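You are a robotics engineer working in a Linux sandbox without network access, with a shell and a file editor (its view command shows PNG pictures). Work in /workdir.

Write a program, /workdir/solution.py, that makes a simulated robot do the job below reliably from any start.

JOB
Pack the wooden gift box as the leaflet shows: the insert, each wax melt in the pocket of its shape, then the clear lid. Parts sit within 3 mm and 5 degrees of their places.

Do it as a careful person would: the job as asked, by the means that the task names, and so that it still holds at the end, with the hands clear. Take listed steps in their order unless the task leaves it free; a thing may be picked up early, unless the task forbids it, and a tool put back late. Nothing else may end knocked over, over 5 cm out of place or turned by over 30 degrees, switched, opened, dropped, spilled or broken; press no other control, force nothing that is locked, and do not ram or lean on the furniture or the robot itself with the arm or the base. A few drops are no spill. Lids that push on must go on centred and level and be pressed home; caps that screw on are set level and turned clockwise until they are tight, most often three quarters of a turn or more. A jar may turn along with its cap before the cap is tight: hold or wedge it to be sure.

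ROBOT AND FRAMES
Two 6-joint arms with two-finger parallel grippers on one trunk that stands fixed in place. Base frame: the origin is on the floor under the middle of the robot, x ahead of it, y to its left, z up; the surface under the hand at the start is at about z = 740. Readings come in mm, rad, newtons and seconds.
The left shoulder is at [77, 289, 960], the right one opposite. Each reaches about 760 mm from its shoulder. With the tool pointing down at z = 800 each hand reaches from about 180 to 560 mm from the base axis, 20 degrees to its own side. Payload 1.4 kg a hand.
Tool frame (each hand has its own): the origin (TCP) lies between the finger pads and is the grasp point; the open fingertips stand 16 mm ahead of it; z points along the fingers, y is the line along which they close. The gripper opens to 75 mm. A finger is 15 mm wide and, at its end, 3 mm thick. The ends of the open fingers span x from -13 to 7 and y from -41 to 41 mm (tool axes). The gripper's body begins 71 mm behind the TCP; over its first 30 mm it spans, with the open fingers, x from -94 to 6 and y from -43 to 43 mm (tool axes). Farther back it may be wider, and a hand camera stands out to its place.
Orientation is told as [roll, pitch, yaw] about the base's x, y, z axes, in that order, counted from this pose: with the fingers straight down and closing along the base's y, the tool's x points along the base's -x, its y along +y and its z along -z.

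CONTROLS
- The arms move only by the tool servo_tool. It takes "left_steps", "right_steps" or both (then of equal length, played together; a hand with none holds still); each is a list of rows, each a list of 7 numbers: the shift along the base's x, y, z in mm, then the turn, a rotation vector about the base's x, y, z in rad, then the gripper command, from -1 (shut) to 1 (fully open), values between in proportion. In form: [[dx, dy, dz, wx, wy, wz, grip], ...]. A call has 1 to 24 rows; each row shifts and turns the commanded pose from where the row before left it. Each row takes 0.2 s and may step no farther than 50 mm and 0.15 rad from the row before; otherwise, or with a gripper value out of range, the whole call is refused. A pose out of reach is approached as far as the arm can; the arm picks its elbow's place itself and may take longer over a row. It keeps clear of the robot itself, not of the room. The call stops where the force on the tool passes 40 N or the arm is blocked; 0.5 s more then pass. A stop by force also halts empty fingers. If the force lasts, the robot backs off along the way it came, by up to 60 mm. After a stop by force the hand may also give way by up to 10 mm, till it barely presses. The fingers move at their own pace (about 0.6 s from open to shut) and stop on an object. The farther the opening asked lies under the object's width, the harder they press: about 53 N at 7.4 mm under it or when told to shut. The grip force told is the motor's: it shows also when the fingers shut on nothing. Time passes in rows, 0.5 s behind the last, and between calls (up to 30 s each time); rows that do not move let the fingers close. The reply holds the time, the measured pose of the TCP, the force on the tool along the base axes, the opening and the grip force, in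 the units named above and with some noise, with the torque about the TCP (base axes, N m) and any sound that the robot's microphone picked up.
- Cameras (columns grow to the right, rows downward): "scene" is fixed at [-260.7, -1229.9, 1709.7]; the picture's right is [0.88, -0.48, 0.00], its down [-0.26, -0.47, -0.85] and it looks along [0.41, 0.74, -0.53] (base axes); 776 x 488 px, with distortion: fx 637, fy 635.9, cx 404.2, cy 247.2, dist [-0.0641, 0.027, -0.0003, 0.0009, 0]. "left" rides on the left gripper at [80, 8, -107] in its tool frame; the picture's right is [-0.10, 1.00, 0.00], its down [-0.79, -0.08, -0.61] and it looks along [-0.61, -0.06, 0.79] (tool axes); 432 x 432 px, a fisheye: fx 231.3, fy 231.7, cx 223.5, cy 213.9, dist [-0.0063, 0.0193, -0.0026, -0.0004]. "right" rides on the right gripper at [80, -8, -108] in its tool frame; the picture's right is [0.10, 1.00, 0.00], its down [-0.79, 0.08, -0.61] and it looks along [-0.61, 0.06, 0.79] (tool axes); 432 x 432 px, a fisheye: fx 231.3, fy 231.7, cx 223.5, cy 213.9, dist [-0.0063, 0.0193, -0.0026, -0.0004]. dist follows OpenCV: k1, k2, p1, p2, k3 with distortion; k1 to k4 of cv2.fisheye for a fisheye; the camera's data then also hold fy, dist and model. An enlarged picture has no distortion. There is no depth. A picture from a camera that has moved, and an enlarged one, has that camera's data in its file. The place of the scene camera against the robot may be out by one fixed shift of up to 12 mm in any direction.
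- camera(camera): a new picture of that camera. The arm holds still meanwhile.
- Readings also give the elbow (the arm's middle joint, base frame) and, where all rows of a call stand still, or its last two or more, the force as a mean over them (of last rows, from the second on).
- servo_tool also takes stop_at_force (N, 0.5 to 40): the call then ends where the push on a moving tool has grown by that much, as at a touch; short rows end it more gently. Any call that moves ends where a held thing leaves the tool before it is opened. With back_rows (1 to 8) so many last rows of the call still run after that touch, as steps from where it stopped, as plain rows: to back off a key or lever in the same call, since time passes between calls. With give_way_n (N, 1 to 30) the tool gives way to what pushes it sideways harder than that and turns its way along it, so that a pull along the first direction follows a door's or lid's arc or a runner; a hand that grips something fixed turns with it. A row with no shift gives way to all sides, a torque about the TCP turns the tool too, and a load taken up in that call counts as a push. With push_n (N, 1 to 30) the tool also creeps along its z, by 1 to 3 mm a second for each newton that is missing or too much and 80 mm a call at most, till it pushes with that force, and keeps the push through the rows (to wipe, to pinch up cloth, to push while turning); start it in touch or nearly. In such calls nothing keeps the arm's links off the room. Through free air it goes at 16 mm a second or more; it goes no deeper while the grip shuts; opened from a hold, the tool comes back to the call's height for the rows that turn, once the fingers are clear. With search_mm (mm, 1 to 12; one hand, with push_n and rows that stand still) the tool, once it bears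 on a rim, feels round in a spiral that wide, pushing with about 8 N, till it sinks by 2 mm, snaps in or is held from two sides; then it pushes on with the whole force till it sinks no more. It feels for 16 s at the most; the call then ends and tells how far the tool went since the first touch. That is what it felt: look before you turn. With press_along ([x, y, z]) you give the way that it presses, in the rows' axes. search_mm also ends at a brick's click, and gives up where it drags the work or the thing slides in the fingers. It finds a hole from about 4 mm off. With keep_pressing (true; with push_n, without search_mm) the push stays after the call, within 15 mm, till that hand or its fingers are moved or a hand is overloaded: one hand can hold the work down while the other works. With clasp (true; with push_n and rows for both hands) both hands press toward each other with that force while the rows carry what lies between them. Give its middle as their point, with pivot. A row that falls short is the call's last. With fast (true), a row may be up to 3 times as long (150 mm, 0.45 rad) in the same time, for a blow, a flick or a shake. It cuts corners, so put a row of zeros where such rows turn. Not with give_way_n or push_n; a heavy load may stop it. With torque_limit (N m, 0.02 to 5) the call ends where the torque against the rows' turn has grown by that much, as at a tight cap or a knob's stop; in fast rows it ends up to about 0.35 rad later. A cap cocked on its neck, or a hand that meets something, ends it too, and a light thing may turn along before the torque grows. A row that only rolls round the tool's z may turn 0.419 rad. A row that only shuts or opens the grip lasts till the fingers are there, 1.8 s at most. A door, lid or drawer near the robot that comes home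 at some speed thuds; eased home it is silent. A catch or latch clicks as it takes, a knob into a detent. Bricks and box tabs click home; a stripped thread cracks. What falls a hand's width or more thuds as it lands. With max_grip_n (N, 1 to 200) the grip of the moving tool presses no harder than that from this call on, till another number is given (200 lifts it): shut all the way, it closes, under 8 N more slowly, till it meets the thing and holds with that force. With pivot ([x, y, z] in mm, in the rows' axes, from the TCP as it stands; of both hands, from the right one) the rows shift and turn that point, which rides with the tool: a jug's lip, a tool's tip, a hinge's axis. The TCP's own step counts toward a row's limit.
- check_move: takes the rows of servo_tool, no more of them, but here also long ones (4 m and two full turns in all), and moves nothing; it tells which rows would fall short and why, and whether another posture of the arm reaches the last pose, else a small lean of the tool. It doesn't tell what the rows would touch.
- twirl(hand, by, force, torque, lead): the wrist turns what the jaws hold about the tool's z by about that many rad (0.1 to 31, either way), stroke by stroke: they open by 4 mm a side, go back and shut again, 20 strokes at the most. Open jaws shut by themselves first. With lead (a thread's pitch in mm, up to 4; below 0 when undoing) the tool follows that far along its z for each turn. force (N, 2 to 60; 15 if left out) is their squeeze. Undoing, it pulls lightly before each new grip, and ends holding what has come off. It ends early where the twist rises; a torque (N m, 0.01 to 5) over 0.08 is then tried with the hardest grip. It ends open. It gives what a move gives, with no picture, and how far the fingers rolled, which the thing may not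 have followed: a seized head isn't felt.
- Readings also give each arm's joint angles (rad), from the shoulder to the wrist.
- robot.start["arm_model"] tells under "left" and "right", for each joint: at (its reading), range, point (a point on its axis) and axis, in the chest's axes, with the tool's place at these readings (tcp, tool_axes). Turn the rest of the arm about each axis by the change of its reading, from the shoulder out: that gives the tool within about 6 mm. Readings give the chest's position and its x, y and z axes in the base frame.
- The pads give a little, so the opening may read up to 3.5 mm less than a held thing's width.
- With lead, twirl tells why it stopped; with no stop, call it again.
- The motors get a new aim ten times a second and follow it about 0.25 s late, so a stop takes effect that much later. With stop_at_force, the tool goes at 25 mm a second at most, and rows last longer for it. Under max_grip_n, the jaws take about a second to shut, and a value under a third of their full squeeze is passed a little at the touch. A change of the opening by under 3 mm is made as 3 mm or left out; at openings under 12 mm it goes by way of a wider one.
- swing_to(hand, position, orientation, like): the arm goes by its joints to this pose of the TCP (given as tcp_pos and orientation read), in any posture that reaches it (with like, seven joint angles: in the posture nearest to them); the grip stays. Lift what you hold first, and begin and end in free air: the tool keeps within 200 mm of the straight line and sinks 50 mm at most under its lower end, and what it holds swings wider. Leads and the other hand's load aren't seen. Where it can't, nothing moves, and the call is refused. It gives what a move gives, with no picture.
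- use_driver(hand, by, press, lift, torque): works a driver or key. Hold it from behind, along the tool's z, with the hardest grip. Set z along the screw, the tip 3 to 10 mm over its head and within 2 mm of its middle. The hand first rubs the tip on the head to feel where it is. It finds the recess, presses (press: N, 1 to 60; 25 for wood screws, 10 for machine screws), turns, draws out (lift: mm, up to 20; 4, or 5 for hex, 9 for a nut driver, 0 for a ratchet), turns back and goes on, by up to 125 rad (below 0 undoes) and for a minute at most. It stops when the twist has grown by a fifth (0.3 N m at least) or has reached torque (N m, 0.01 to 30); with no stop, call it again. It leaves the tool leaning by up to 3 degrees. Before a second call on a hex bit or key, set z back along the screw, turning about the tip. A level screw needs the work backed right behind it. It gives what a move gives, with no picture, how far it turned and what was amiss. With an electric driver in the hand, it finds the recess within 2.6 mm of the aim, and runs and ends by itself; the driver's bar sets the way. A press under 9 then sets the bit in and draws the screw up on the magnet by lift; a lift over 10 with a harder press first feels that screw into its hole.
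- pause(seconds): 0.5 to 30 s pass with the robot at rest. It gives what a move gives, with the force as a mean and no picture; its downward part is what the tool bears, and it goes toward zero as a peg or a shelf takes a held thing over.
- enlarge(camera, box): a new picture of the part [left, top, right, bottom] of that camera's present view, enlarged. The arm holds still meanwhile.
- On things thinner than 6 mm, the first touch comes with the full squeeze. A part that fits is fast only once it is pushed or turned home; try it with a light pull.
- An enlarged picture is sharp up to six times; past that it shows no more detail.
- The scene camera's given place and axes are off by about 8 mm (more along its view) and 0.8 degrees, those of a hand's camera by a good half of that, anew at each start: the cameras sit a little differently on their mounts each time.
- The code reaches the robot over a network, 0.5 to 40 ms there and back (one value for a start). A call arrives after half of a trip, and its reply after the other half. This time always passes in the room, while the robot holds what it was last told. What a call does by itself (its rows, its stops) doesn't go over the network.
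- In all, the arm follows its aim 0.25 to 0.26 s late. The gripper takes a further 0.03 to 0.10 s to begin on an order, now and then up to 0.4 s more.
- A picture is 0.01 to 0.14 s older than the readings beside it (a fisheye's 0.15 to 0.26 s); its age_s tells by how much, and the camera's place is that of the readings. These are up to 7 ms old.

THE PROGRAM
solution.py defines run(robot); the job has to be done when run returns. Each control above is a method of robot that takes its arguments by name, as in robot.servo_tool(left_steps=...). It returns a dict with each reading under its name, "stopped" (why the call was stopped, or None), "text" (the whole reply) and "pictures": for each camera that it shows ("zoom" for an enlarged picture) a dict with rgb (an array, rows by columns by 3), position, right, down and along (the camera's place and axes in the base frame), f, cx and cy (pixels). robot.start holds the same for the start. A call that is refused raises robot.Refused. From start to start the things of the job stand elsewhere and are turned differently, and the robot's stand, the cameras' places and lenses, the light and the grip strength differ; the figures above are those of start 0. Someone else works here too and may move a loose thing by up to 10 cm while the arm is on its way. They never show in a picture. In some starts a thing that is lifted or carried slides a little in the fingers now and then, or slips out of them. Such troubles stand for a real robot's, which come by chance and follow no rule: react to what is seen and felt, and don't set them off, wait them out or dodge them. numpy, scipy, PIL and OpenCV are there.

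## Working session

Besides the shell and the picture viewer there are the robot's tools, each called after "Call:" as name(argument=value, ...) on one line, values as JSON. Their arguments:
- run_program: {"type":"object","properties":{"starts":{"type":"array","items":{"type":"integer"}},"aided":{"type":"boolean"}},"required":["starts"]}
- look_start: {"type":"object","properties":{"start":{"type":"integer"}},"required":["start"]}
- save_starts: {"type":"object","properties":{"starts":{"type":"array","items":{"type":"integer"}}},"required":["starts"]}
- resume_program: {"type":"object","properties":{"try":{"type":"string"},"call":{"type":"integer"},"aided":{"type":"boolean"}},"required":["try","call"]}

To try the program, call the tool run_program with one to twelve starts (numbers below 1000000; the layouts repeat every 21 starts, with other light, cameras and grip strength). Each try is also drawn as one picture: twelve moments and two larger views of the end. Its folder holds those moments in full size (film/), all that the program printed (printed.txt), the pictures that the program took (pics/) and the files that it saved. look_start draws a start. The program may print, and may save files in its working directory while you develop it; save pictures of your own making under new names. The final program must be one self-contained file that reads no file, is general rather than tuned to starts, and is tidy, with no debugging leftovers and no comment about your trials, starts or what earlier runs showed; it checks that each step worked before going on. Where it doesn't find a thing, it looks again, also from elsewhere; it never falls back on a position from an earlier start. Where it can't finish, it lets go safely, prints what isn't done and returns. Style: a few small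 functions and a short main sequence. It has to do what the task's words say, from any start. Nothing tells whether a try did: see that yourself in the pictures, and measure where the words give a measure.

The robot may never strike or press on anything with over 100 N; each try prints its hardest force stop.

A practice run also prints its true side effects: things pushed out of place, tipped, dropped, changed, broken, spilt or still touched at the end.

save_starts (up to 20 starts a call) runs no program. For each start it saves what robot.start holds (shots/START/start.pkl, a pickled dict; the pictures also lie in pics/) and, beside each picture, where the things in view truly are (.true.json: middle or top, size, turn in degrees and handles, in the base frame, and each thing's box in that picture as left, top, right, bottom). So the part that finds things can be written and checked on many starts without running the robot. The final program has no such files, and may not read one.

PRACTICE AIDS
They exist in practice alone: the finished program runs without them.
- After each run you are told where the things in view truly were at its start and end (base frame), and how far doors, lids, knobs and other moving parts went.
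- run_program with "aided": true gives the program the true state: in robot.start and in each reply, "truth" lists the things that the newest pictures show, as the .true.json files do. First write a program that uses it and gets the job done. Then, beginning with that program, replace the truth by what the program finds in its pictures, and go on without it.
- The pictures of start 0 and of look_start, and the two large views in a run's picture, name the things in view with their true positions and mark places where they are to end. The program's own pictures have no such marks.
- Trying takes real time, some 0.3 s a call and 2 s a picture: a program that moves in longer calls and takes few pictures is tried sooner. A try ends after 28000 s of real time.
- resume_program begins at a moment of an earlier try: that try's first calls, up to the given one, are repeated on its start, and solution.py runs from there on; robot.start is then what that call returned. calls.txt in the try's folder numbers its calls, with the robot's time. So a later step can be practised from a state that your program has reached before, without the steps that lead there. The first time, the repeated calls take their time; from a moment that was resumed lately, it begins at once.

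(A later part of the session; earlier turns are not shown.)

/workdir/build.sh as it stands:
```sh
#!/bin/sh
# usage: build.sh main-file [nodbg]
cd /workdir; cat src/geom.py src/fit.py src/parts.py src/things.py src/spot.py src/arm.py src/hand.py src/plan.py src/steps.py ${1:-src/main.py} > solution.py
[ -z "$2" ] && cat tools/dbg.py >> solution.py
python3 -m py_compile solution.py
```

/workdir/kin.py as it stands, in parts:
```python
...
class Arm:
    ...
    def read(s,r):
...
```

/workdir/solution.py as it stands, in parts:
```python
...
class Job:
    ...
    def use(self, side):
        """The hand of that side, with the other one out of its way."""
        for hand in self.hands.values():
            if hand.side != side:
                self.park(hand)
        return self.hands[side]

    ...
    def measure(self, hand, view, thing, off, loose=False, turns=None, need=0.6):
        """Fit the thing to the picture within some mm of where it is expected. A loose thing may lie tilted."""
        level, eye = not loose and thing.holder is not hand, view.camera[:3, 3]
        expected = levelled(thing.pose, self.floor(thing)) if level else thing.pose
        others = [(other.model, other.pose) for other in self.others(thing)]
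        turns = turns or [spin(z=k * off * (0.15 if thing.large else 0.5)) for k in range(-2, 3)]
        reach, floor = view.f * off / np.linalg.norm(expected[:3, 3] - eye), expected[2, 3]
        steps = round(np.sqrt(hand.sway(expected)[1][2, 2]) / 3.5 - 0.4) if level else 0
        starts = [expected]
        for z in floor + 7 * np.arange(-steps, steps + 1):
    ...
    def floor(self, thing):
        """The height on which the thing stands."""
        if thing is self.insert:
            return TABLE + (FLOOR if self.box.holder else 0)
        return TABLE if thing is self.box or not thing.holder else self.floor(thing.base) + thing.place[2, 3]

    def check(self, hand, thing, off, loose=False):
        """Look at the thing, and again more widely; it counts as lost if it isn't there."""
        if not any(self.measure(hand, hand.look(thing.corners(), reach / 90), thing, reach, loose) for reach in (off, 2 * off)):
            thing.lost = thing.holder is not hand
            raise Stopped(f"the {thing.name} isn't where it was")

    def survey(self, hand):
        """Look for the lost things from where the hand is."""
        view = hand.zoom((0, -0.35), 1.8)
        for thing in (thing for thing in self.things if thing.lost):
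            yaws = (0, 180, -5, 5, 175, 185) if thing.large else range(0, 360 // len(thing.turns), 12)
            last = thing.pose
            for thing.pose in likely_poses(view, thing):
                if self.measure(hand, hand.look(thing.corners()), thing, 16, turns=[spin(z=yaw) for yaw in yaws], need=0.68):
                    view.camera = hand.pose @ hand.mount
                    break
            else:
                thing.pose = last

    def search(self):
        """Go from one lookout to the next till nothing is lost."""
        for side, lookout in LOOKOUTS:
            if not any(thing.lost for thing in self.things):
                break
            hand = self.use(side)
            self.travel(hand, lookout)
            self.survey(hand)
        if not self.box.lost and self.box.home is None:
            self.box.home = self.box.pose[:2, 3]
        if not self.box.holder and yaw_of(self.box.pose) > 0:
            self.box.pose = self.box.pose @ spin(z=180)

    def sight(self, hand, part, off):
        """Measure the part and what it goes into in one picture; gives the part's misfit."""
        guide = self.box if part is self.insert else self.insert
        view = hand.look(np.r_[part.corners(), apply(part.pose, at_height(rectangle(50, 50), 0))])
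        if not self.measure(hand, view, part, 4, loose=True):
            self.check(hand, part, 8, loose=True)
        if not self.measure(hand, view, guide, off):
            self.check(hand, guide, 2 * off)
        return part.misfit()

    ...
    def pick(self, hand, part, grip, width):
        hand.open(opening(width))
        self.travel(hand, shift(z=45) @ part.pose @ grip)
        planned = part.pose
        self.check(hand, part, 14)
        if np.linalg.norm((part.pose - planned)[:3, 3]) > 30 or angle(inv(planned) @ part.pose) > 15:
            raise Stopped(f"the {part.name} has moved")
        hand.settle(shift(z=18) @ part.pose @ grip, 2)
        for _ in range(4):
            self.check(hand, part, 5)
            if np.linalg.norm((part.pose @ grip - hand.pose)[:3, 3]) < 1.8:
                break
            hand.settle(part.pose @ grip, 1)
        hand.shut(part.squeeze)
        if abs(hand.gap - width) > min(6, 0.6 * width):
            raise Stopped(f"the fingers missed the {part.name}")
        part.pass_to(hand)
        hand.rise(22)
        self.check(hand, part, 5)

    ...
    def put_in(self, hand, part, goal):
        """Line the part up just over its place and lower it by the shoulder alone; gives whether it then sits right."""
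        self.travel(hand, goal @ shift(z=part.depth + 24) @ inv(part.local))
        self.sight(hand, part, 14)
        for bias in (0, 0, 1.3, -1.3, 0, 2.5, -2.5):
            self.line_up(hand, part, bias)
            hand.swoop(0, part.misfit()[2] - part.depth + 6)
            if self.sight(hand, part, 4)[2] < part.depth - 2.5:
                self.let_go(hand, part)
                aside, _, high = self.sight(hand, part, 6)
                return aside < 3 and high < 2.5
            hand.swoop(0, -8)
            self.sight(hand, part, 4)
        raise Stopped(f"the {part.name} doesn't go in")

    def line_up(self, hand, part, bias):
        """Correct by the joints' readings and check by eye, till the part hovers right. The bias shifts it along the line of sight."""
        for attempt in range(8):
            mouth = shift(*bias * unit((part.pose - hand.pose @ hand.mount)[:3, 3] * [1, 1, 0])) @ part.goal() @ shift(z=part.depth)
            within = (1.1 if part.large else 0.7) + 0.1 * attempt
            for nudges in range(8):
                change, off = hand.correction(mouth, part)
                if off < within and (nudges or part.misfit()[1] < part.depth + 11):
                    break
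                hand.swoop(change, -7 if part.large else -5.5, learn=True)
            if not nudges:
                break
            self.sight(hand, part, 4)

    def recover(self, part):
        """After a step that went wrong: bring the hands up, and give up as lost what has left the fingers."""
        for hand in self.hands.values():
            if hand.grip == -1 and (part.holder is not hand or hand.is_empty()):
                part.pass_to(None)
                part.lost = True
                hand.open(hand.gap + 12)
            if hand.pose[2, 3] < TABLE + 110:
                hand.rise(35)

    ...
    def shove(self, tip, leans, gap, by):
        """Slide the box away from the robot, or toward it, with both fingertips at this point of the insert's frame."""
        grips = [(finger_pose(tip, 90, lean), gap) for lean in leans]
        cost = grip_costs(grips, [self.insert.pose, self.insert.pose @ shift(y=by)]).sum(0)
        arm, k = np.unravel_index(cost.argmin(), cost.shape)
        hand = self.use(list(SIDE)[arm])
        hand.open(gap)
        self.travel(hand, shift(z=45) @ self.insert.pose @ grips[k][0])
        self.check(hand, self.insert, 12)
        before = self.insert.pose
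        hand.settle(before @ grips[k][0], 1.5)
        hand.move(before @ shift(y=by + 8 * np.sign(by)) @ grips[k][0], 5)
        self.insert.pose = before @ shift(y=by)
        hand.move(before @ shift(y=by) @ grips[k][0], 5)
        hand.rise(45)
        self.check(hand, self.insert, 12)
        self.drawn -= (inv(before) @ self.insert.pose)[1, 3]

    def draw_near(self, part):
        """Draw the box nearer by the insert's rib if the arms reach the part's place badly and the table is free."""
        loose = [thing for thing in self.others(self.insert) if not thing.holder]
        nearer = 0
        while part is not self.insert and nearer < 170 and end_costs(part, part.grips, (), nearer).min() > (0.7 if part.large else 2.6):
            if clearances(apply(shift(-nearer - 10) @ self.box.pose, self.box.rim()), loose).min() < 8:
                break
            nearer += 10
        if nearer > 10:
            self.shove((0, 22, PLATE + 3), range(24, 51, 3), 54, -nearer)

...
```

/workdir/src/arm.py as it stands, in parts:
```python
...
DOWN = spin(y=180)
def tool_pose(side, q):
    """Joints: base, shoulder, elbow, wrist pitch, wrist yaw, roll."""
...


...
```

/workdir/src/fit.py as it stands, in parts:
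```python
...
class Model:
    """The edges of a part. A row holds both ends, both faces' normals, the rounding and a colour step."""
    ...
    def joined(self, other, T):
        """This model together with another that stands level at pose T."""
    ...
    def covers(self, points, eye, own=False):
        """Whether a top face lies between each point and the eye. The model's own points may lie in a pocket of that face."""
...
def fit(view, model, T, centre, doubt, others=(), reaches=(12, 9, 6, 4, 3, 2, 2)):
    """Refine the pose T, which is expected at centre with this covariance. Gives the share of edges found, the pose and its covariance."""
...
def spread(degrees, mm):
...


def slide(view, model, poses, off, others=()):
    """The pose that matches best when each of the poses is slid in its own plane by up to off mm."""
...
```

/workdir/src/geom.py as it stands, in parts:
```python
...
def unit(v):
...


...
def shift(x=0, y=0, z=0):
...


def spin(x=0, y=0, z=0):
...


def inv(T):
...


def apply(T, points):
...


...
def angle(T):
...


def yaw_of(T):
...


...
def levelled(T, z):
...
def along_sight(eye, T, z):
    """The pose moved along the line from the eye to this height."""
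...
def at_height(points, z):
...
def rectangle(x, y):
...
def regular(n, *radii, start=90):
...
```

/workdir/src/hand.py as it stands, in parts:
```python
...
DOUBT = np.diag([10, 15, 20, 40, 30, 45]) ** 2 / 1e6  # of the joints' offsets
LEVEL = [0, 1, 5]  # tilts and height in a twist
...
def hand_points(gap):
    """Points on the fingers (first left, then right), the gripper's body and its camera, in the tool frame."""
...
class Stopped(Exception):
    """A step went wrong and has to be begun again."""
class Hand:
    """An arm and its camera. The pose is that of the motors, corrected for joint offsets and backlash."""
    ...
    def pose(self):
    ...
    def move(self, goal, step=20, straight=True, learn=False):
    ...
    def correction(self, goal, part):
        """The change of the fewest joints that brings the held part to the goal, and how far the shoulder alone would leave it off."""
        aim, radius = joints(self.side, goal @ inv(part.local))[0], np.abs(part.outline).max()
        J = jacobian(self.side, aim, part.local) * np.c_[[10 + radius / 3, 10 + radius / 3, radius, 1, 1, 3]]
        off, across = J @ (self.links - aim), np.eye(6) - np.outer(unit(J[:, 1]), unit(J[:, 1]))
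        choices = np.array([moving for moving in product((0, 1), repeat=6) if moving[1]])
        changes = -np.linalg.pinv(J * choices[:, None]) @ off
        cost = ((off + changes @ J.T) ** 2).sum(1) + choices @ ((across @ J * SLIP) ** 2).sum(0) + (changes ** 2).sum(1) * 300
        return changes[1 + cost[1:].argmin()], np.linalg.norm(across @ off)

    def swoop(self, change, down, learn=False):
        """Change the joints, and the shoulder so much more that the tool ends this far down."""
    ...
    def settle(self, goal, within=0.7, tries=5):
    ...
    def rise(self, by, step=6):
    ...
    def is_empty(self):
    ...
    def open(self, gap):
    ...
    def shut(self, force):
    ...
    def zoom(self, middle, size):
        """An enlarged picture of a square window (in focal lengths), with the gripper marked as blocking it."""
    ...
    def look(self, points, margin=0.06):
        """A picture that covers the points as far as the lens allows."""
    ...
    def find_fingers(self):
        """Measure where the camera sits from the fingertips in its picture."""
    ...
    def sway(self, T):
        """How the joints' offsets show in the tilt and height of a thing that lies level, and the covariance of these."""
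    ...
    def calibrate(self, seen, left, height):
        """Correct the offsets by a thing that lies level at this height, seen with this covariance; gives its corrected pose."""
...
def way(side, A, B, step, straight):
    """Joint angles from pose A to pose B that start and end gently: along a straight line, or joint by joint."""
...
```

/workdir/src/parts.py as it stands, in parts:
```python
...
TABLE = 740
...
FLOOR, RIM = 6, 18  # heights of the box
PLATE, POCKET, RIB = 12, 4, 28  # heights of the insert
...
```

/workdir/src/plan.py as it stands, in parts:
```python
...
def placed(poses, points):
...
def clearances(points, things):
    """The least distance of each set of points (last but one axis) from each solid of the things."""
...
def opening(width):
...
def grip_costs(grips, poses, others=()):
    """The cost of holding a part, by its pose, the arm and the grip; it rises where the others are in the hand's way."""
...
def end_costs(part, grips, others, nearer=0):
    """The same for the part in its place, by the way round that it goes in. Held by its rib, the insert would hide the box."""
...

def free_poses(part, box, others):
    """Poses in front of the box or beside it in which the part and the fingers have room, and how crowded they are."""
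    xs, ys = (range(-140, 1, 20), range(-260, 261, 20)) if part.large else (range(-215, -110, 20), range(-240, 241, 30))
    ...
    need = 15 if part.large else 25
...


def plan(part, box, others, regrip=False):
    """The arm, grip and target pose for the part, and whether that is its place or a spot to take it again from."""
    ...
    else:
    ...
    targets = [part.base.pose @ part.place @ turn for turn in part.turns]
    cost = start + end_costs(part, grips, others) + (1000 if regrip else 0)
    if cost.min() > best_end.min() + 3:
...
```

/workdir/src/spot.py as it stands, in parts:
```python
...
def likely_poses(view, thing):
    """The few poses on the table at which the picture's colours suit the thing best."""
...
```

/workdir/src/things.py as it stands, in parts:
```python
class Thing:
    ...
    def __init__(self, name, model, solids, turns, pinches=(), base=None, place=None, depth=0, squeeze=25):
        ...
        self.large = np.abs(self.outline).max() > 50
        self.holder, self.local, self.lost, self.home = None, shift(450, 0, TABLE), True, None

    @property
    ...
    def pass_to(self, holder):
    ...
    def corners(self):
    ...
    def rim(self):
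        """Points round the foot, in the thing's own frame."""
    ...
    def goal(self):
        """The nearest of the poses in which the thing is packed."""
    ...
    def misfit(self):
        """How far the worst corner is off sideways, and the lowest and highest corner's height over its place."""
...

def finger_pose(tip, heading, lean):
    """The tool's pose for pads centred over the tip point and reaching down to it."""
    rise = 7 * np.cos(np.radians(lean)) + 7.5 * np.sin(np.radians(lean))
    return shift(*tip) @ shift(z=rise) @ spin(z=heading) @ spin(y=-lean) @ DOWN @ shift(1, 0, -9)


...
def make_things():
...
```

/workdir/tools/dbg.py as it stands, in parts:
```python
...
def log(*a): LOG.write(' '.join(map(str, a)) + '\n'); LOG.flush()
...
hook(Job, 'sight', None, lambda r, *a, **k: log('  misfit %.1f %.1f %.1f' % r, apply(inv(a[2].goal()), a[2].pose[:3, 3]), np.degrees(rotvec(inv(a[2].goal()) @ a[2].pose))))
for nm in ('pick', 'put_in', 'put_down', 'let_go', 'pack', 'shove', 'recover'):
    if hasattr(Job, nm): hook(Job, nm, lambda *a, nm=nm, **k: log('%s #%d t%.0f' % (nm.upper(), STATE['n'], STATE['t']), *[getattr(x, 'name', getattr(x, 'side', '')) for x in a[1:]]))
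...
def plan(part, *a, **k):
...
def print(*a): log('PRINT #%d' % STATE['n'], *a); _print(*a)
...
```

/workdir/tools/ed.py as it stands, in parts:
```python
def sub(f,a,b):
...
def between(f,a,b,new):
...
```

View /workdir/v/f.png

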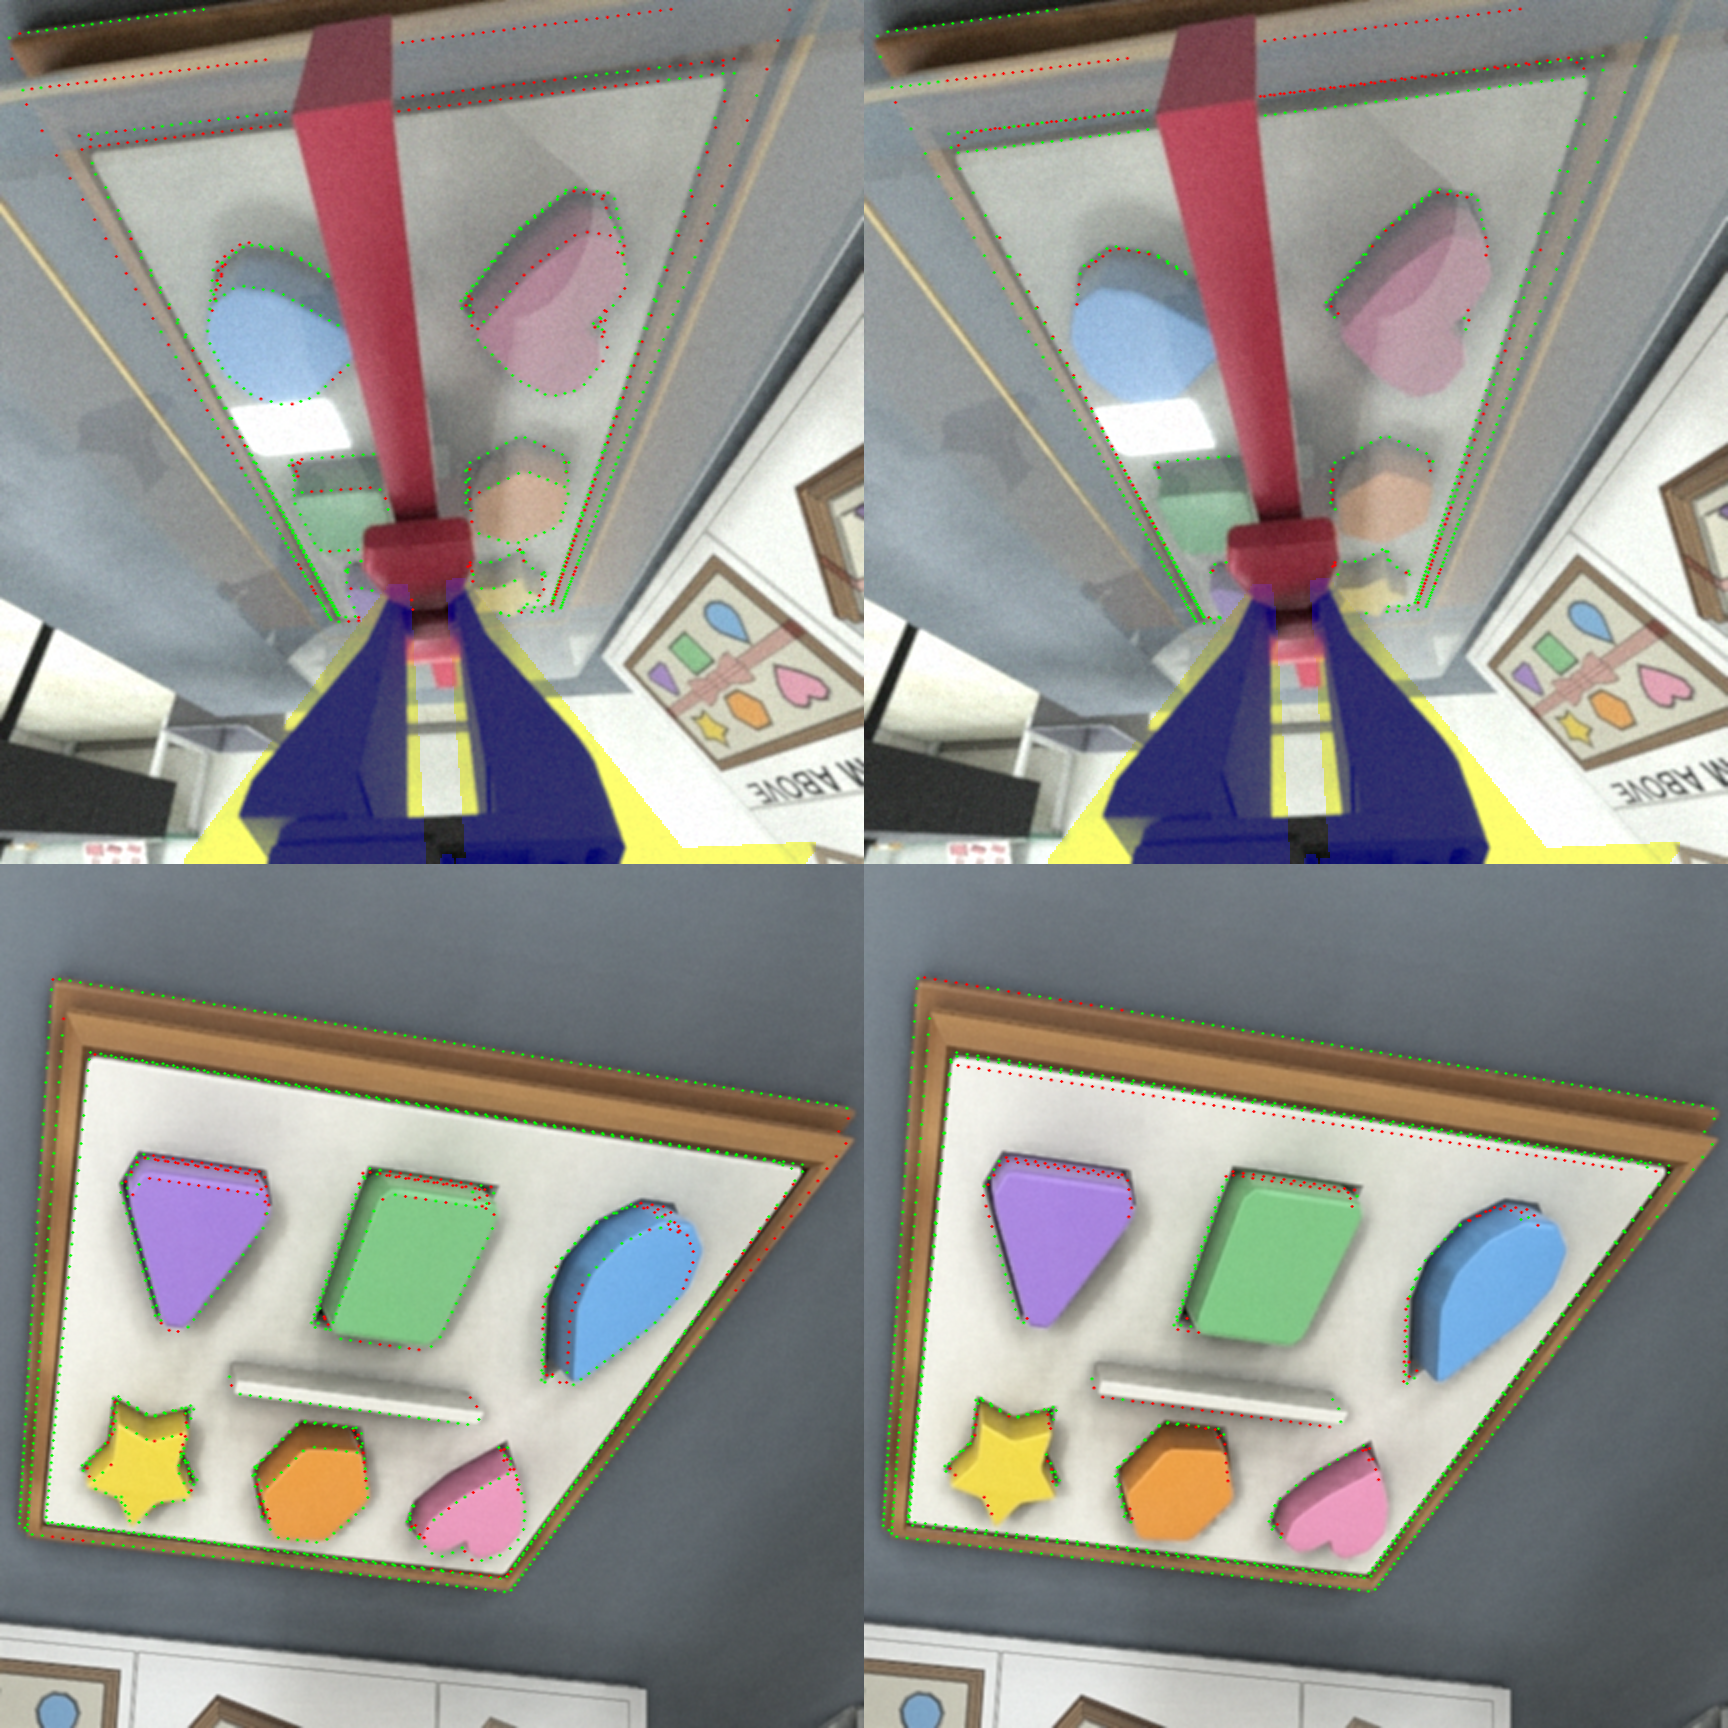

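```bash
cd /workdir
PYTHONPATH=tools python3 - <<'E'
from ed import *
between('src/fit.py','    def joined(','    def covers(','''    def joined(self, other, T, shown=True):
        """This model together with another that stands level at pose T. If that isn't shown, it only hides edges."""
        model, flat = Model(), lambda points: points @ T[:2, :2].T + T[:2, 3]
        edges = other.edges[:None if shown else 0].copy()
        for k in (0, 3, 6, 9):
            edges[:, k:k + 3] = edges[:, k:k + 3] @ T[:3, :3].T + T[:3, 3] * (k < 6)
        walls = np.c_[flat(other.walls[:, :2]), flat(other.walls[:, 2:4]), other.walls[:, 4:] + T[2, 3]]
        model.edges, model.walls = np.r_[self.edges, edges], np.r_[self.walls, walls]
        model.tops = self.tops + [(flat(outline), z + T[2, 3]) for outline, z in other.tops]
        return model

''')
E
sed -n '/def joined/,/def hides/p' src/fit.py | head -16; cat tools/ed.py
```

```text
    def joined(self, other, T, shown=True):
        """This model together with another that stands level at pose T. If that isn't shown, it only hides edges."""
        model, flat = Model(), lambda points: points @ T[:2, :2].T + T[:2, 3]
        edges = other.edges[:None if shown else 0].copy()
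        for k in (0, 3, 6, 9):
            edges[:, k:k + 3] = edges[:, k:k + 3] @ T[:3, :3].T + T[:3, 3] * (k < 6)
        walls = np.c_[flat(other.walls[:, :2]), flat(other.walls[:, 2:4]), other.walls[:, 4:] + T[2, 3]]
        model.edges, model.walls = np.r_[self.edges, edges], np.r_[self.walls, walls]
        model.tops = self.tops + [(flat(outline), z + T[2, 3]) for outline, z in other.tops]
        return model

    def covers(self, points, eye, own=False):
        """Whether a top face lies between each point and the eye. The model's own points may lie in a pocket of that face."""
        hidden = np.zeros(len(points), bool)
        for outline, z in self.tops:
            share = (z - points[:, 2:]) / (eye[2] - points[:, 2:])
def sub(f,a,b):
    s=open(f).read(); assert a in s,(f,a); open(f,'w').write(s.replace(a,b))
def between(f,a,b,new):
    s=open(f).read(); i=s.index(a); j=s.index(b,i) if b else len(s); open(f,'w').write(s[:i]+new+s[j:])
```

```bash
cd /workdir && grep -h -B0 'shut gap' runs/01[6-9]*/log.txt | tr '\n' ';'; grep -h ' plan ' runs/019*/log.txt | cut -c1-110 | head -24
```

```text
  shut gap 30.1 54.1;--;  shut gap 30.1 54.3;--;  shut gap 35.0 27.3;--;  shut gap 33.2 20.3;--;  shut gap 32.2 21.7;--;  shut gap 32.5 21.0;--;  shut gap 32.2 26.2;--;  shut gap 27.3 21.7;--;  shut gap 17.5 32.5;--;  shut gap 17.8 32.6;--;  shut gap 17.5 32.8; plan right width 31 lean 15 head 90>3 
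 plan right width 30 lean 15 head 90>3 
 plan right width 37 lean 21 head 22>19 
 plan right width 35 lean 21 head 19>20 
 plan right width 34 lean 24 head 69>31 
 plan right width 34 lean 24 head 11>31 
 plan right width 33 lean 23 head 8>31 
 plan right width 33 lean 26 head 30>30 
 plan right width 33 lean 33 head -67>45 
 plan right width 32 lean 33 head -69>45 
 plan right width 33 lean 6 head 25>28 
 plan right width 32 lean 6 head 23>29 
 plan right width 33 lean 15 head -13>-1 
 plan right width 32 lean 16 head -15>-1 
 plan left width 28 lean 12 head -45>-14 
 plan left width 27 lean 12 head -45>-15 
 plan left width 27 lean 9 head -0>-11 
 plan left width 18 lean 27 head 5>-86 
 plan left width 18 lean 26 head 4>-86 
 plan left width 18 lean 1 head -15>30 via [370.  170.8 740. ] yaw -150.0 tilt 0.0
 plan right width 18 lean 30 head 30>90 
 plan right width 18 lean 28 head 27>90 
 plan right width 18 lean 1 head 15>87 
 plan right width 18 lean 1 head 15>0 via [ 370.  -289.2  740. ] yaw 180.0 tilt 0.0
```

```bash
cd /workdir && cp -r src /tmp/src_019 && cat > src/steps.py <<'E'


# ---------------------------------------------------------------- the steps

PARK = {side: shift(290, 390 * sign, 940) @ spin(z=-15 * sign) @ DOWN for side, sign in SIDE.items()}
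LOOKOUTS = [(side, shift(x, y * SIDE[side], 930) @ spin(y=-lean) @ DOWN)
            for spots in ([(460, 170, 10), (330, 170, 0)], [(540, 120, 18), (480, 300, 10), (330, 300, 0), (400, 30, 5)])
            for side in SIDE for x, y, lean in spots]


class Job:
    def __init__(self, robot):
        self.hands = {side: Hand(robot, side) for side in SIDE}
        self.box, self.insert, self.melts, self.lid = make_things()
        self.things = [self.box, self.insert, self.lid, *self.melts]
        self.ground, self.drawn, self.inspected = None, 0, False

    def others(self, *parts):
        return [thing for thing in self.things if thing not in parts and not thing.lost and not getattr(thing.holder, "lost", False)]

    def held_by(self, holder):
        return [thing for thing in self.things if thing.holder is holder]

    def unpacked(self):
        riders = self.held_by(self.insert)
        return [part for part in (self.insert, *self.melts, self.lid) if (self.box if part is self.insert else part) not in riders]

    # ---- moving

    def travel(self, hand, goal):
        """Go to the goal, high enough to pass over everything, and higher beside the job's own stretch of the table."""
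        load = self.held_by(hand)
        points = np.concatenate([*hand_points(hand.gap), *(apply(thing.local, thing.rim()) for thing in load)])
        _, middle, width = self.ground or (0, 0, 0)
        for top in min(hand.pose[2, 3], goal[2, 3]) + np.arange(0, 151, 10):
            A, B = (shift(z=max(0, top - T[2, 3])) @ T for T in (hand.pose, goal))
            path = placed(np.array([tool_pose(hand.side, q) for q in way(hand.side, A, B, 15, False)]), points)
            lowest = TABLE + np.where(np.abs(path[..., 1] - middle) > width + 30, 105, 34)
            if (path[..., 2] > lowest).all() and clearances(path, self.others(*load)).min() > 14:
                break
        if top > hand.pose[2, 3] + 2:
            hand.move(A, 12)
        hand.move(B, 22, straight=False)
        if top > goal[2, 3] + 2:
            hand.move(goal, 12)
        hand.doubt = 0.9 * hand.doubt + 0.1 * DOUBT

    def park(self, hand):
        if np.linalg.norm((hand.pose - PARK[hand.side])[:3, 3]) > 30:
            hand.rise(max(0, 860 - hand.pose[2, 3]), 15)
            self.travel(hand, PARK[hand.side])

    def use(self, side):
        """The hand of that side, with the other one out of its way."""
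        for hand in self.hands.values():
            if hand.side != side:
                self.park(hand)
        return self.hands[side]

    # ---- seeing

    def measure(self, hand, view, thing, off, loose=False, turns=None, need=0.6):
        """Fit the thing to the picture within some mm of where it is expected. A loose thing may lie tilted."""
        level, eye = not loose and thing.holder is not hand, view.camera[:3, 3]
        expected = levelled(thing.pose, self.floor(thing)) if level else thing.pose
        model, floor = thing.model, expected[2, 3]
        for rider in self.held_by(thing):
            model = model.joined(rider.model, rider.local, shown=off > 10)
        others = [(other.model, other.pose) for other in self.others(thing, *self.held_by(thing))]
        turns = turns or [spin(z=k * off * (0.12 if thing.large else 0.5)) for k in range(-2, 3)]
        steps = round(np.sqrt(hand.sway(expected)[1][2, 2]) / 3.5 - 0.4) if level else 0
        starts = [slide(view, model, [along_sight(eye, expected, z) @ turn for turn in turns], off, others)
                  for z in floor + 7 * np.arange(-steps, steps + 1)]

        def refine(T, **options):
            if not level:
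                return fit(view, model, T, T, spread([6, 6, 8], [5, 5, 5]), others, **options)
            centre, doubt = along_sight(eye, levelled(T, T[2, 3]), floor), spread([0, 0, 10], [20, 20, 0])
            doubt[np.ix_(LEVEL, LEVEL)] = hand.sway(centre)[1]
            return fit(view, model, T, centre, doubt, others, **options)

        found, T, left = best = max(map(refine, [expected, *starts]), key=lambda result: result[0])
        if 0.4 < found < 0.85:
            beside = [refine(T @ shift(*step), reaches=(5, 4, 3, 2, 2)) for step in regular(5, 1.4)]
            found, T, left = max([best, *beside], key=lambda result: result[0])
        if found < need:
            return False
        if level:
            T = hand.calibrate(T, left, floor)
            view.camera = hand.pose @ hand.mount
        thing.pose, thing.lost = T, False
        return True

    def floor(self, thing):
        """The height on which the thing stands."""
        return TABLE + (FLOOR if thing is self.insert and self.box.holder else 0)

    def check(self, hand, thing, off, loose=False):
        """Look at the thing, and again more widely; it counts as lost if it isn't there."""
        for reach in (off, 2 * off, 32):
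            if self.measure(hand, hand.look(thing.corners(), reach / 110), thing, reach, loose):
                return
        thing.lost = thing.holder is not hand
        raise Stopped(f"the {thing.name} isn't where it was")

    def survey(self, hand):
        """Look for the lost things from where the hand is."""
        view = hand.zoom((0, -0.35), 1.8)
        for thing in (thing for thing in self.things if thing.lost):
            yaws = (0, 180, -5, 5, 175, 185) if thing.large else range(0, 360 // len(thing.turns), 12)
            last = thing.pose
            for thing.pose in likely_poses(view, thing):
                if self.measure(hand, hand.look(thing.corners()), thing, 16, turns=[spin(z=yaw) for yaw in yaws], need=0.68):
                    view.camera = hand.pose @ hand.mount
                    break
            else:
                thing.pose = last

    def search(self):
        """Go from one lookout to the next till nothing is lost."""
        for side, lookout in LOOKOUTS:
            if not any(thing.lost for thing in self.things):
                break
            hand = self.use(side)
            self.travel(hand, lookout)
            self.survey(hand)
        if not self.box.holder and yaw_of(self.box.pose) > 0:
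            self.box.pose = self.box.pose @ spin(z=180)
        if not self.ground and not self.box.lost:
            x, y = self.box.pose[:2, 3]
            self.ground = x, y, max(np.abs(thing.corners()[:, 1] - y).max() for thing in self.others(*self.melts))

    def sight(self, hand, part, off):
        """Measure the part and what it goes into in one picture; gives the part's misfit."""
        guide = self.box if part is self.insert else self.insert
        view = hand.look(np.r_[part.corners(), apply(part.pose, at_height(rectangle(50, 50), 0))])
        if not self.measure(hand, view, part, 4, loose=True):
            self.check(hand, part, 8, loose=True)
        if not self.measure(hand, view, guide, off):
            self.check(hand, guide, max(off, 8))
        return part.misfit()

    def inspect(self, side):
        """Look at the filled box from above: measure how it lies round the insert, and see that every melt sits."""
        hand = self.use(side)
        self.travel(hand, shift(*self.insert.pose[:2, 3], TABLE + 120) @ shift(-20) @ spin(y=-25) @ DOWN)
        self.check(hand, self.insert, 24)
        self.check(hand, self.insert, 4)
        for thing in self.held_by(self.insert):
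            nominal, view = thing.local, hand.look(thing.corners())
            seen = self.measure(hand, view, thing, 3, loose=True, need=0.5)
            if thing is self.box:
                thing.local = levelled(along_sight(apply(inv(self.insert.pose), view.camera[:3, 3]), thing.local, -FLOOR), -FLOOR)
            elif seen and thing.sits():
                thing.local = nominal
            else:
                thing.pass_to(None)
                thing.lost = not seen
        self.inspected = self.unpacked() == [self.lid]

    # ---- handling

    def pick(self, hand, part, grip, width):
        hand.open(opening(width))
        self.travel(hand, shift(z=45) @ part.pose @ grip)
        planned = part.pose
        self.check(hand, part, 14)
        if np.linalg.norm((part.pose - planned)[:3, 3]) > 40 or angle(inv(planned) @ part.pose) > 15:
            raise Stopped(f"the {part.name} has moved")
        hand.settle(shift(z=18) @ part.pose @ grip, 2)
        for _ in range(4):
            self.check(hand, part, 5)
            if np.linalg.norm((part.pose @ grip - hand.pose)[:3, 3]) < 1.8:
                break
            hand.settle(part.pose @ grip, 1)
        self.lift(hand, part, width)

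    def lift(self, hand, part, width):
        hand.shut(part.squeeze)
        if abs(hand.gap - width) > min(6, 0.6 * width):
            raise Stopped(f"the fingers missed the {part.name}")
        part.pass_to(hand)
        hand.rise(22)
        self.check(hand, part, 5)

    def put_down(self, hand, part, spot):
        self.travel(hand, shift(z=35) @ spot @ inv(part.local))
        self.check(hand, part, 6)
        hand.settle(spot @ inv(part.local), 1.5, 2)
        part.pass_to(None)
        hand.open(hand.gap + 12)
        hand.rise(30)
        self.check(hand, part, 8)

    def put_in(self, hand, part, goal):
        """Line the part up just over its place and lower it by the shoulder alone, till it enters."""
        self.travel(hand, goal @ shift(z=part.depth + (40 if part.large else 26)) @ inv(part.local))
        self.sight(hand, part, 20)
        hand.settle(part.goal() @ shift(z=part.depth + 13) @ inv(part.local), 2, 3)
        self.sight(hand, part, 5)
        for bias in (0, 0, 1.3, -1.3, 0, 2.5, -2.5):
            self.line_up(hand, part, bias)
            hand.swoop(0, part.misfit()[2] + 1)
            aside, _, high = self.sight(hand, part, 4)
            if high < part.depth - (2.5 if aside > 1.6 else 0):
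                return self.leave(hand, part)
            hand.swoop(0, -8)
            self.sight(hand, part, 4)
        raise Stopped(f"the {part.name} doesn't go in")

    def line_up(self, hand, part, bias):
        """Correct by the joints' readings and check by eye, till the part hovers right. The bias shifts it along the line of sight."""
        for attempt in range(8):
            mouth = shift(*bias * unit((part.pose - hand.pose @ hand.mount)[:3, 3] * [1, 1, 0])) @ part.goal() @ shift(z=part.depth - 2)
            within = (1.3 if part.large else 0.8) + 0.1 * attempt
            for nudges in range(8):
                change, off = hand.correction(mouth, part)
                if off < within:
                    break
                hand.swoop(change, -10 if part.large else -7.5, learn=True)
            if not nudges:
                break
            self.sight(hand, part, 4)

    def leave(self, hand, part):
        """Let go of the part in its place, and take it out again unless it sinks home."""
        width = hand.gap
        part.pass_to(None)
        hand.open(width + 12)
        self.sight(hand, part, 6)
        if not part.sits():
            self.lift(hand, part, width)
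            raise Stopped(f"the {part.name} didn't sink home")
        rider = self.box if part is self.insert else part
        rider.local = inv(part.place) if part is self.insert else inv(self.insert.pose) @ part.goal()
        rider.holder = self.insert
        hand.rise(30)

    def recover(self):
        """After a step that went wrong: bring the hands up, and give up as lost what has left the fingers."""
        for hand in self.hands.values():
            if hand.grip == -1 and (not self.held_by(hand) or hand.is_empty()):
                for part in self.held_by(hand):
                    part.pass_to(None)
                    part.lost = True
                hand.open(hand.gap + 12)
            if hand.pose[2, 3] < TABLE + 110:
                hand.rise(35)

    def advance(self, part):
        """Take the part, and bring it to its place or to a spot where it can be taken better."""
        self.search()
        if part.lost or part.base.lost:
            raise Stopped(f"the {part.name} or its place can't be found")
        if not part.holder:
            self.draw_near(part)
            side, grip, _, _ = plan(part, self.others(part), self.ground)
            if part is self.lid and not self.inspected:
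                return self.inspect(side)
            self.pick(self.use(side), part, *grip)
            part.failures = 0
        side, _, target, final = plan(part, self.others(part), self.ground)
        (self.put_in if final else self.put_down)(self.use(side), part, target)

    def attempt(self, step, *arguments):
        """Whether the step ran through without a mishap."""
        try:
            step(*arguments)
            return True
        except Stopped as trouble:
            print(trouble)
            self.recover()
            return False

    # ---- bringing the box within reach

    def shove(self, tip, leans, gap, by):
        """Slide the box away from the robot, or toward it, with both fingertips at this point of the insert's frame."""
        grips = [(finger_pose(tip, 90, lean), gap) for lean in leans]
        cost = grip_costs(grips, [self.insert.pose, self.insert.pose @ shift(y=by)]).sum(0)
        arm, k = np.unravel_index(cost.argmin(), cost.shape)
        hand = self.use(list(SIDE)[arm])
        hand.open(gap)
        self.travel(hand, shift(z=45) @ self.insert.pose @ grips[k][0])
        self.check(hand, self.insert, 14)
        before = self.insert.pose
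        hand.settle(before @ grips[k][0], 1.5)
        hand.move(before @ shift(y=by + 8 * np.sign(by)) @ grips[k][0], 5)
        self.insert.pose = before @ shift(y=by)
        hand.move(before @ shift(y=by) @ grips[k][0], 5)
        hand.rise(45)
        self.check(hand, self.insert, 14)
        self.drawn -= (inv(before) @ self.insert.pose)[1, 3]

    def draw_near(self, part):
        """Draw the box nearer by the insert's rib if the arms reach the part's place badly and the table is free."""
        loose = [thing for thing in self.others(self.insert) if not thing.holder]
        nearer = 0
        while part is not self.insert and nearer < 170 and end_costs(part, part.grips, (), nearer).min() > (0.7 if part.large else 2.6):
            if clearances(apply(shift(-nearer - 10) @ self.box.pose, self.box.rim()), loose).min() < 8:
                break
            nearer += 10
        if nearer > 10:
            self.shove((0, 22, PLATE + 3), range(24, 51, 3), 54, -nearer)

    def push_back(self):
        if self.drawn > 25:
            self.shove((0, -89, -2), [46], 60, self.drawn)
E
cat > src/main.py <<'E'


def run(robot):
    job = Job(robot)
    for hand in job.hands.values():
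        hand.find_fingers()
    while job.unpacked() and job.unpacked()[0].rounds < 10:
        part = job.unpacked()[0]
        part.rounds += 1
        part.failures += not job.attempt(job.advance, part)
    job.attempt(job.push_back)
    for hand in job.hands.values():
        job.park(hand)
    for part in job.unpacked():
        print("not done:", part.name)
E
PYTHONPATH=tools python3 - <<'E'
from ed import *
sub('src/things.py','''        self.holder, self.local, self.lost, self.home = None, shift(450, 0, TABLE), True, None
''','''        self.holder, self.local, self.lost = None, shift(450, 0, TABLE), True
        self.rounds = self.failures = 0
''')
sub('src/things.py','''

def finger_pose(''','''
    def sits(self):
        aside, _, high = self.misfit()
        return aside < 3.2 and high < 2.8


def finger_pose(''')
between('src/plan.py','def free_poses(','    room =','''def free_poses(part, others, ground):
    """Poses in front of the box or beside it in which the part and the fingers have room, and how crowded they are."""
    box_x, box_y, width = ground
    xs, ys = (range(-140, 1, 20), range(-260, 261, 20)) if part.large else (range(-215, -110, 20), range(-240, 241, 30))
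    poses = np.array([shift(box_x + x, box_y + y, TABLE) @ spin(z=yaw) for x in xs for y in ys for yaw in range(0, 360, 15)])
    poses = poses[np.abs(placed(poses, part.rim())[..., 1] - box_y).max(1) < width + 20]
''')
sub('src/plan.py','def plan(part, box, others, regrip=False):','def plan(part, others, ground):')
sub('src/plan.py','(1000 if regrip else 0)','(1000 if isinstance(part.holder, Hand) and part.failures > 1 else 0)')
sub('src/plan.py','free_poses(part, box, others)','free_poses(part, others, ground)')
sub('src/hand.py','(changes ** 2).sum(1) * 300','(changes ** 2).sum(1) * 150')
sub('tools/dbg.py',"('pick', 'put_in', 'put_down', 'let_go', 'pack', 'shove', 'recover')","('pick', 'put_in', 'put_down', 'leave', 'inspect', 'shove', 'recover')")
E
./build.sh && echo ok
```

```text
ok
```

```bash
cd /workdir && PYTHONPATH=tools python3 - <<'E'
from ed import *
sub('src/main.py','''        part.failures += not job.attempt(job.advance, part)
''','''        if not job.attempt(job.advance, part):
            part.failures += 1
''')
E
./build.sh && cat > tools/sum.py <<'E'
"""sum.py RUN : a compact story of each log"""
import sys,glob,re
for d in sorted(glob.glob(f'/workdir/runs/{sys.argv[1]}*')):
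    try: L=open(d+'/log.txt').read().split('\n')
    except Exception: print(d,'no log'); continue
    out=[]
    for i,l in enumerate(L):
        w=l.split()
        if l.startswith('PICK'): out.append('\n '+w[4][:4]+w[1]+w[3][0].upper())
        elif l.startswith('PUT_IN'): out.append('in')
        elif l.startswith('PUT_DOWN'): out.append('down')
        elif l.startswith('LEAVE'): out.append('leave')
        elif l.startswith(('SHOVE','INSPECT')): out.append('\n '+w[0].lower()+w[1])
        elif l.startswith('PRINT'): out.append('<'+' '.join(w[1:])[:70]+'>')
        elif l.startswith('SURVEY'): out.append('S')
        elif l.startswith(('END','Traceback')): out.append('\n '+l)
        elif l.startswith('   !!') and 'STOP' not in l: out.append('{'+l[6:60]+'}')
        elif 'swoop [0 0 0 0 0 0]' in l and float(l.split(']')[1].split()[0])>0:
            m=[x for x in L[i:i+9] if 'misfit' in x][:1]
            if m: out.append('(%s %s)'%(m[0].split()[1],m[0].split()[3]))
    print(d.split('/')[-1],' '.join(out))
E
```

```text
(no output)
```

Call:
run_program(starts=[3,1], aided=true)

```text
start 3: the program ran to its end; ended at 622 s after 435 calls; force stops 0; side effects: none; picture: runs/020_start3/film.png
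truly, at the start (base frame, mm): cream box insert middle [521.0, -258.0, 754.0], turned -1.0 degrees; pink heart wax melt middle [287.0, -280.0, 751.0], turned 157.0 degrees; orange hexagon wax melt middle [392.0, -7.0, 751.0], turned -56.0 degrees; yellow star wax melt middle [328.0, -54.0, 751.0], turned -91.0 degrees; blue drop wax melt middle [392.0, 98.0, 751.0], turned -126.0 degrees; green square wax melt middle [385.0, -233.0, 751.0], turned 76.0 degrees; purple triangle wax melt middle [364.0, -132.0, 751.0], turned -96.0 degrees; clear ribboned lid middle [508.0, 224.0, 767.0], turned 1.0 degrees; wooden gift box middle [518.0, -25.0, 749.0], turned -90.0 degrees; mould funnel middle [373.0, 365.0, 754.0], turned -80.0 degrees; pink mould half middle [478.0, 370.0, 786.0], turned -70.0 degrees; yellow mould band middle [343.0, 465.0, 746.0], turned -99.0 degrees; leaflet middle [733.0, -23.0, 873.0], turned -90.0 degrees
truly, at the end (base frame, mm): cream box insert middle [515.0, -26.0, 760.0], turned -90.0 degrees; pink heart wax melt middle [546.0, 35.0, 761.0], turned -90.0 degrees; orange hexagon wax melt middle [548.0, -26.0, 761.0], turned -88.0 degrees; yellow star wax melt middle [548.0, -88.0, 761.0], turned -90.0 degrees; blue drop wax melt middle [485.0, 37.0, 761.0], turned -90.0 degrees; green square wax melt middle [483.0, -26.0, 761.0], turned 89.0 degrees; purple triangle wax melt middle [486.0, -88.0, 761.0], turned -90.0 degrees; clear ribboned lid middle [516.0, -25.0, 773.0], turned -90.0 degrees; mould funnel middle [373.0, 365.0, 754.0], turned -80.0 degrees; yellow mould band middle [343.0, 465.0, 746.0], turned -99.0 degrees; pink mould half middle [478.0, 370.0, 786.0], turned -70.0 degrees; red mould band middle [343.0, 565.0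, 746.0], turned -85.0 degrees; steel mould foot middle [458.0, 515.0, 757.0], turned -90.0 degrees; blue mould band middle [373.0, 665.0, 746.0], turned -78.0 degrees; pink mould half middle [478.0, 655.0, 786.0], turned 75.0 degrees; pin stand middle [463.0, 750.0, 767.0], turned -90.0 degrees

start 1: the program ran to its end; ended at 170 s after 121 calls; force stops 0; side effects: mb insert is still touched; picture: runs/020_start1/film.png
truly, at the start (base frame, mm): cream box insert middle [515.0, -271.0, 754.0], turned -2.0 degrees; pink heart wax melt middle [311.0, 11.0, 751.0], turned -24.0 degrees; orange hexagon wax melt middle [343.0, 131.0, 751.0], turned 179.0 degrees; yellow star wax melt middle [388.0, 18.0, 751.0], turned 54.0 degrees; blue drop wax melt middle [372.0, -93.0, 751.0], turned 18.0 degrees; green square wax melt middle [366.0, -290.0, 751.0], turned 154.0 degrees; purple triangle wax melt middle [362.0, -212.0, 751.0], turned 86.0 degrees; clear ribboned lid middle [498.0, 144.0, 767.0], turned -5.0 degrees; wooden gift box middle [518.0, -75.0, 749.0], turned -90.0 degrees; mould funnel middle [373.0, 315.0, 754.0], turned -80.0 degrees; pink mould half middle [478.0, 320.0, 786.0], turned -70.0 degrees; yellow mould band middle [343.0, 415.0, 746.0], turned -99.0 degrees
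truly, at the end (base frame, mm): cream box insert middle [333.0, -410.0, 922.0], turned -76.0 degrees; pink heart wax melt middle [311.0, 11.0, 751.0], turned -24.0 degrees; orange hexagon wax melt middle [343.0, 131.0, 751.0], turned 179.0 degrees; yellow star wax melt middle [388.0, 18.0, 751.0], turned 54.0 degrees; blue drop wax melt middle [372.0, -93.0, 751.0], turned 18.0 degrees; green square wax melt middle [366.0, -290.0, 751.0], turned 154.0 degrees; purple triangle wax melt middle [362.0, -212.0, 751.0], turned 86.0 degrees; clear ribboned lid middle [498.0, 144.0, 767.0], turned -5.0 degrees; yellow mould band middle [343.0, 415.0, 746.0], turned -99.0 degrees; mould funnel middle [373.0, 315.0, 754.0], turned -80.0 degrees; red mould band middle [343.0, 515.0, 746.0], turned -85.0 degrees; pink mould half middle [478.0, 320.0, 786.0], turned -70.0 degrees; steel mould foot middle [458.0, 465.0, 757.0], turned -90.0 degrees; blue mould band middle [373.0, 615.0, 746.0], turned -78.0 degrees; pink mould half middle [478.0, 605.0, 786.0], turned 75.0 degrees; pin stand middle [463.0, 700.0, 767.0], turned -90.0 degrees
the insert doesn't go in
the insert or its place is out of reach
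the insert or its place is out of reach
the insert or its place is out of reach
the insert or its place is out of reach
the insert or its place is out of reach
the insert or its place is out of reach
the insert or its place is out of reach
the insert or its place is out of reach
the insert or its place is out of reach
not done: insert
not done: star
not done: hexagon
not done: heart
not done: triangle
not done: square
not done: drop
not done: lid
```

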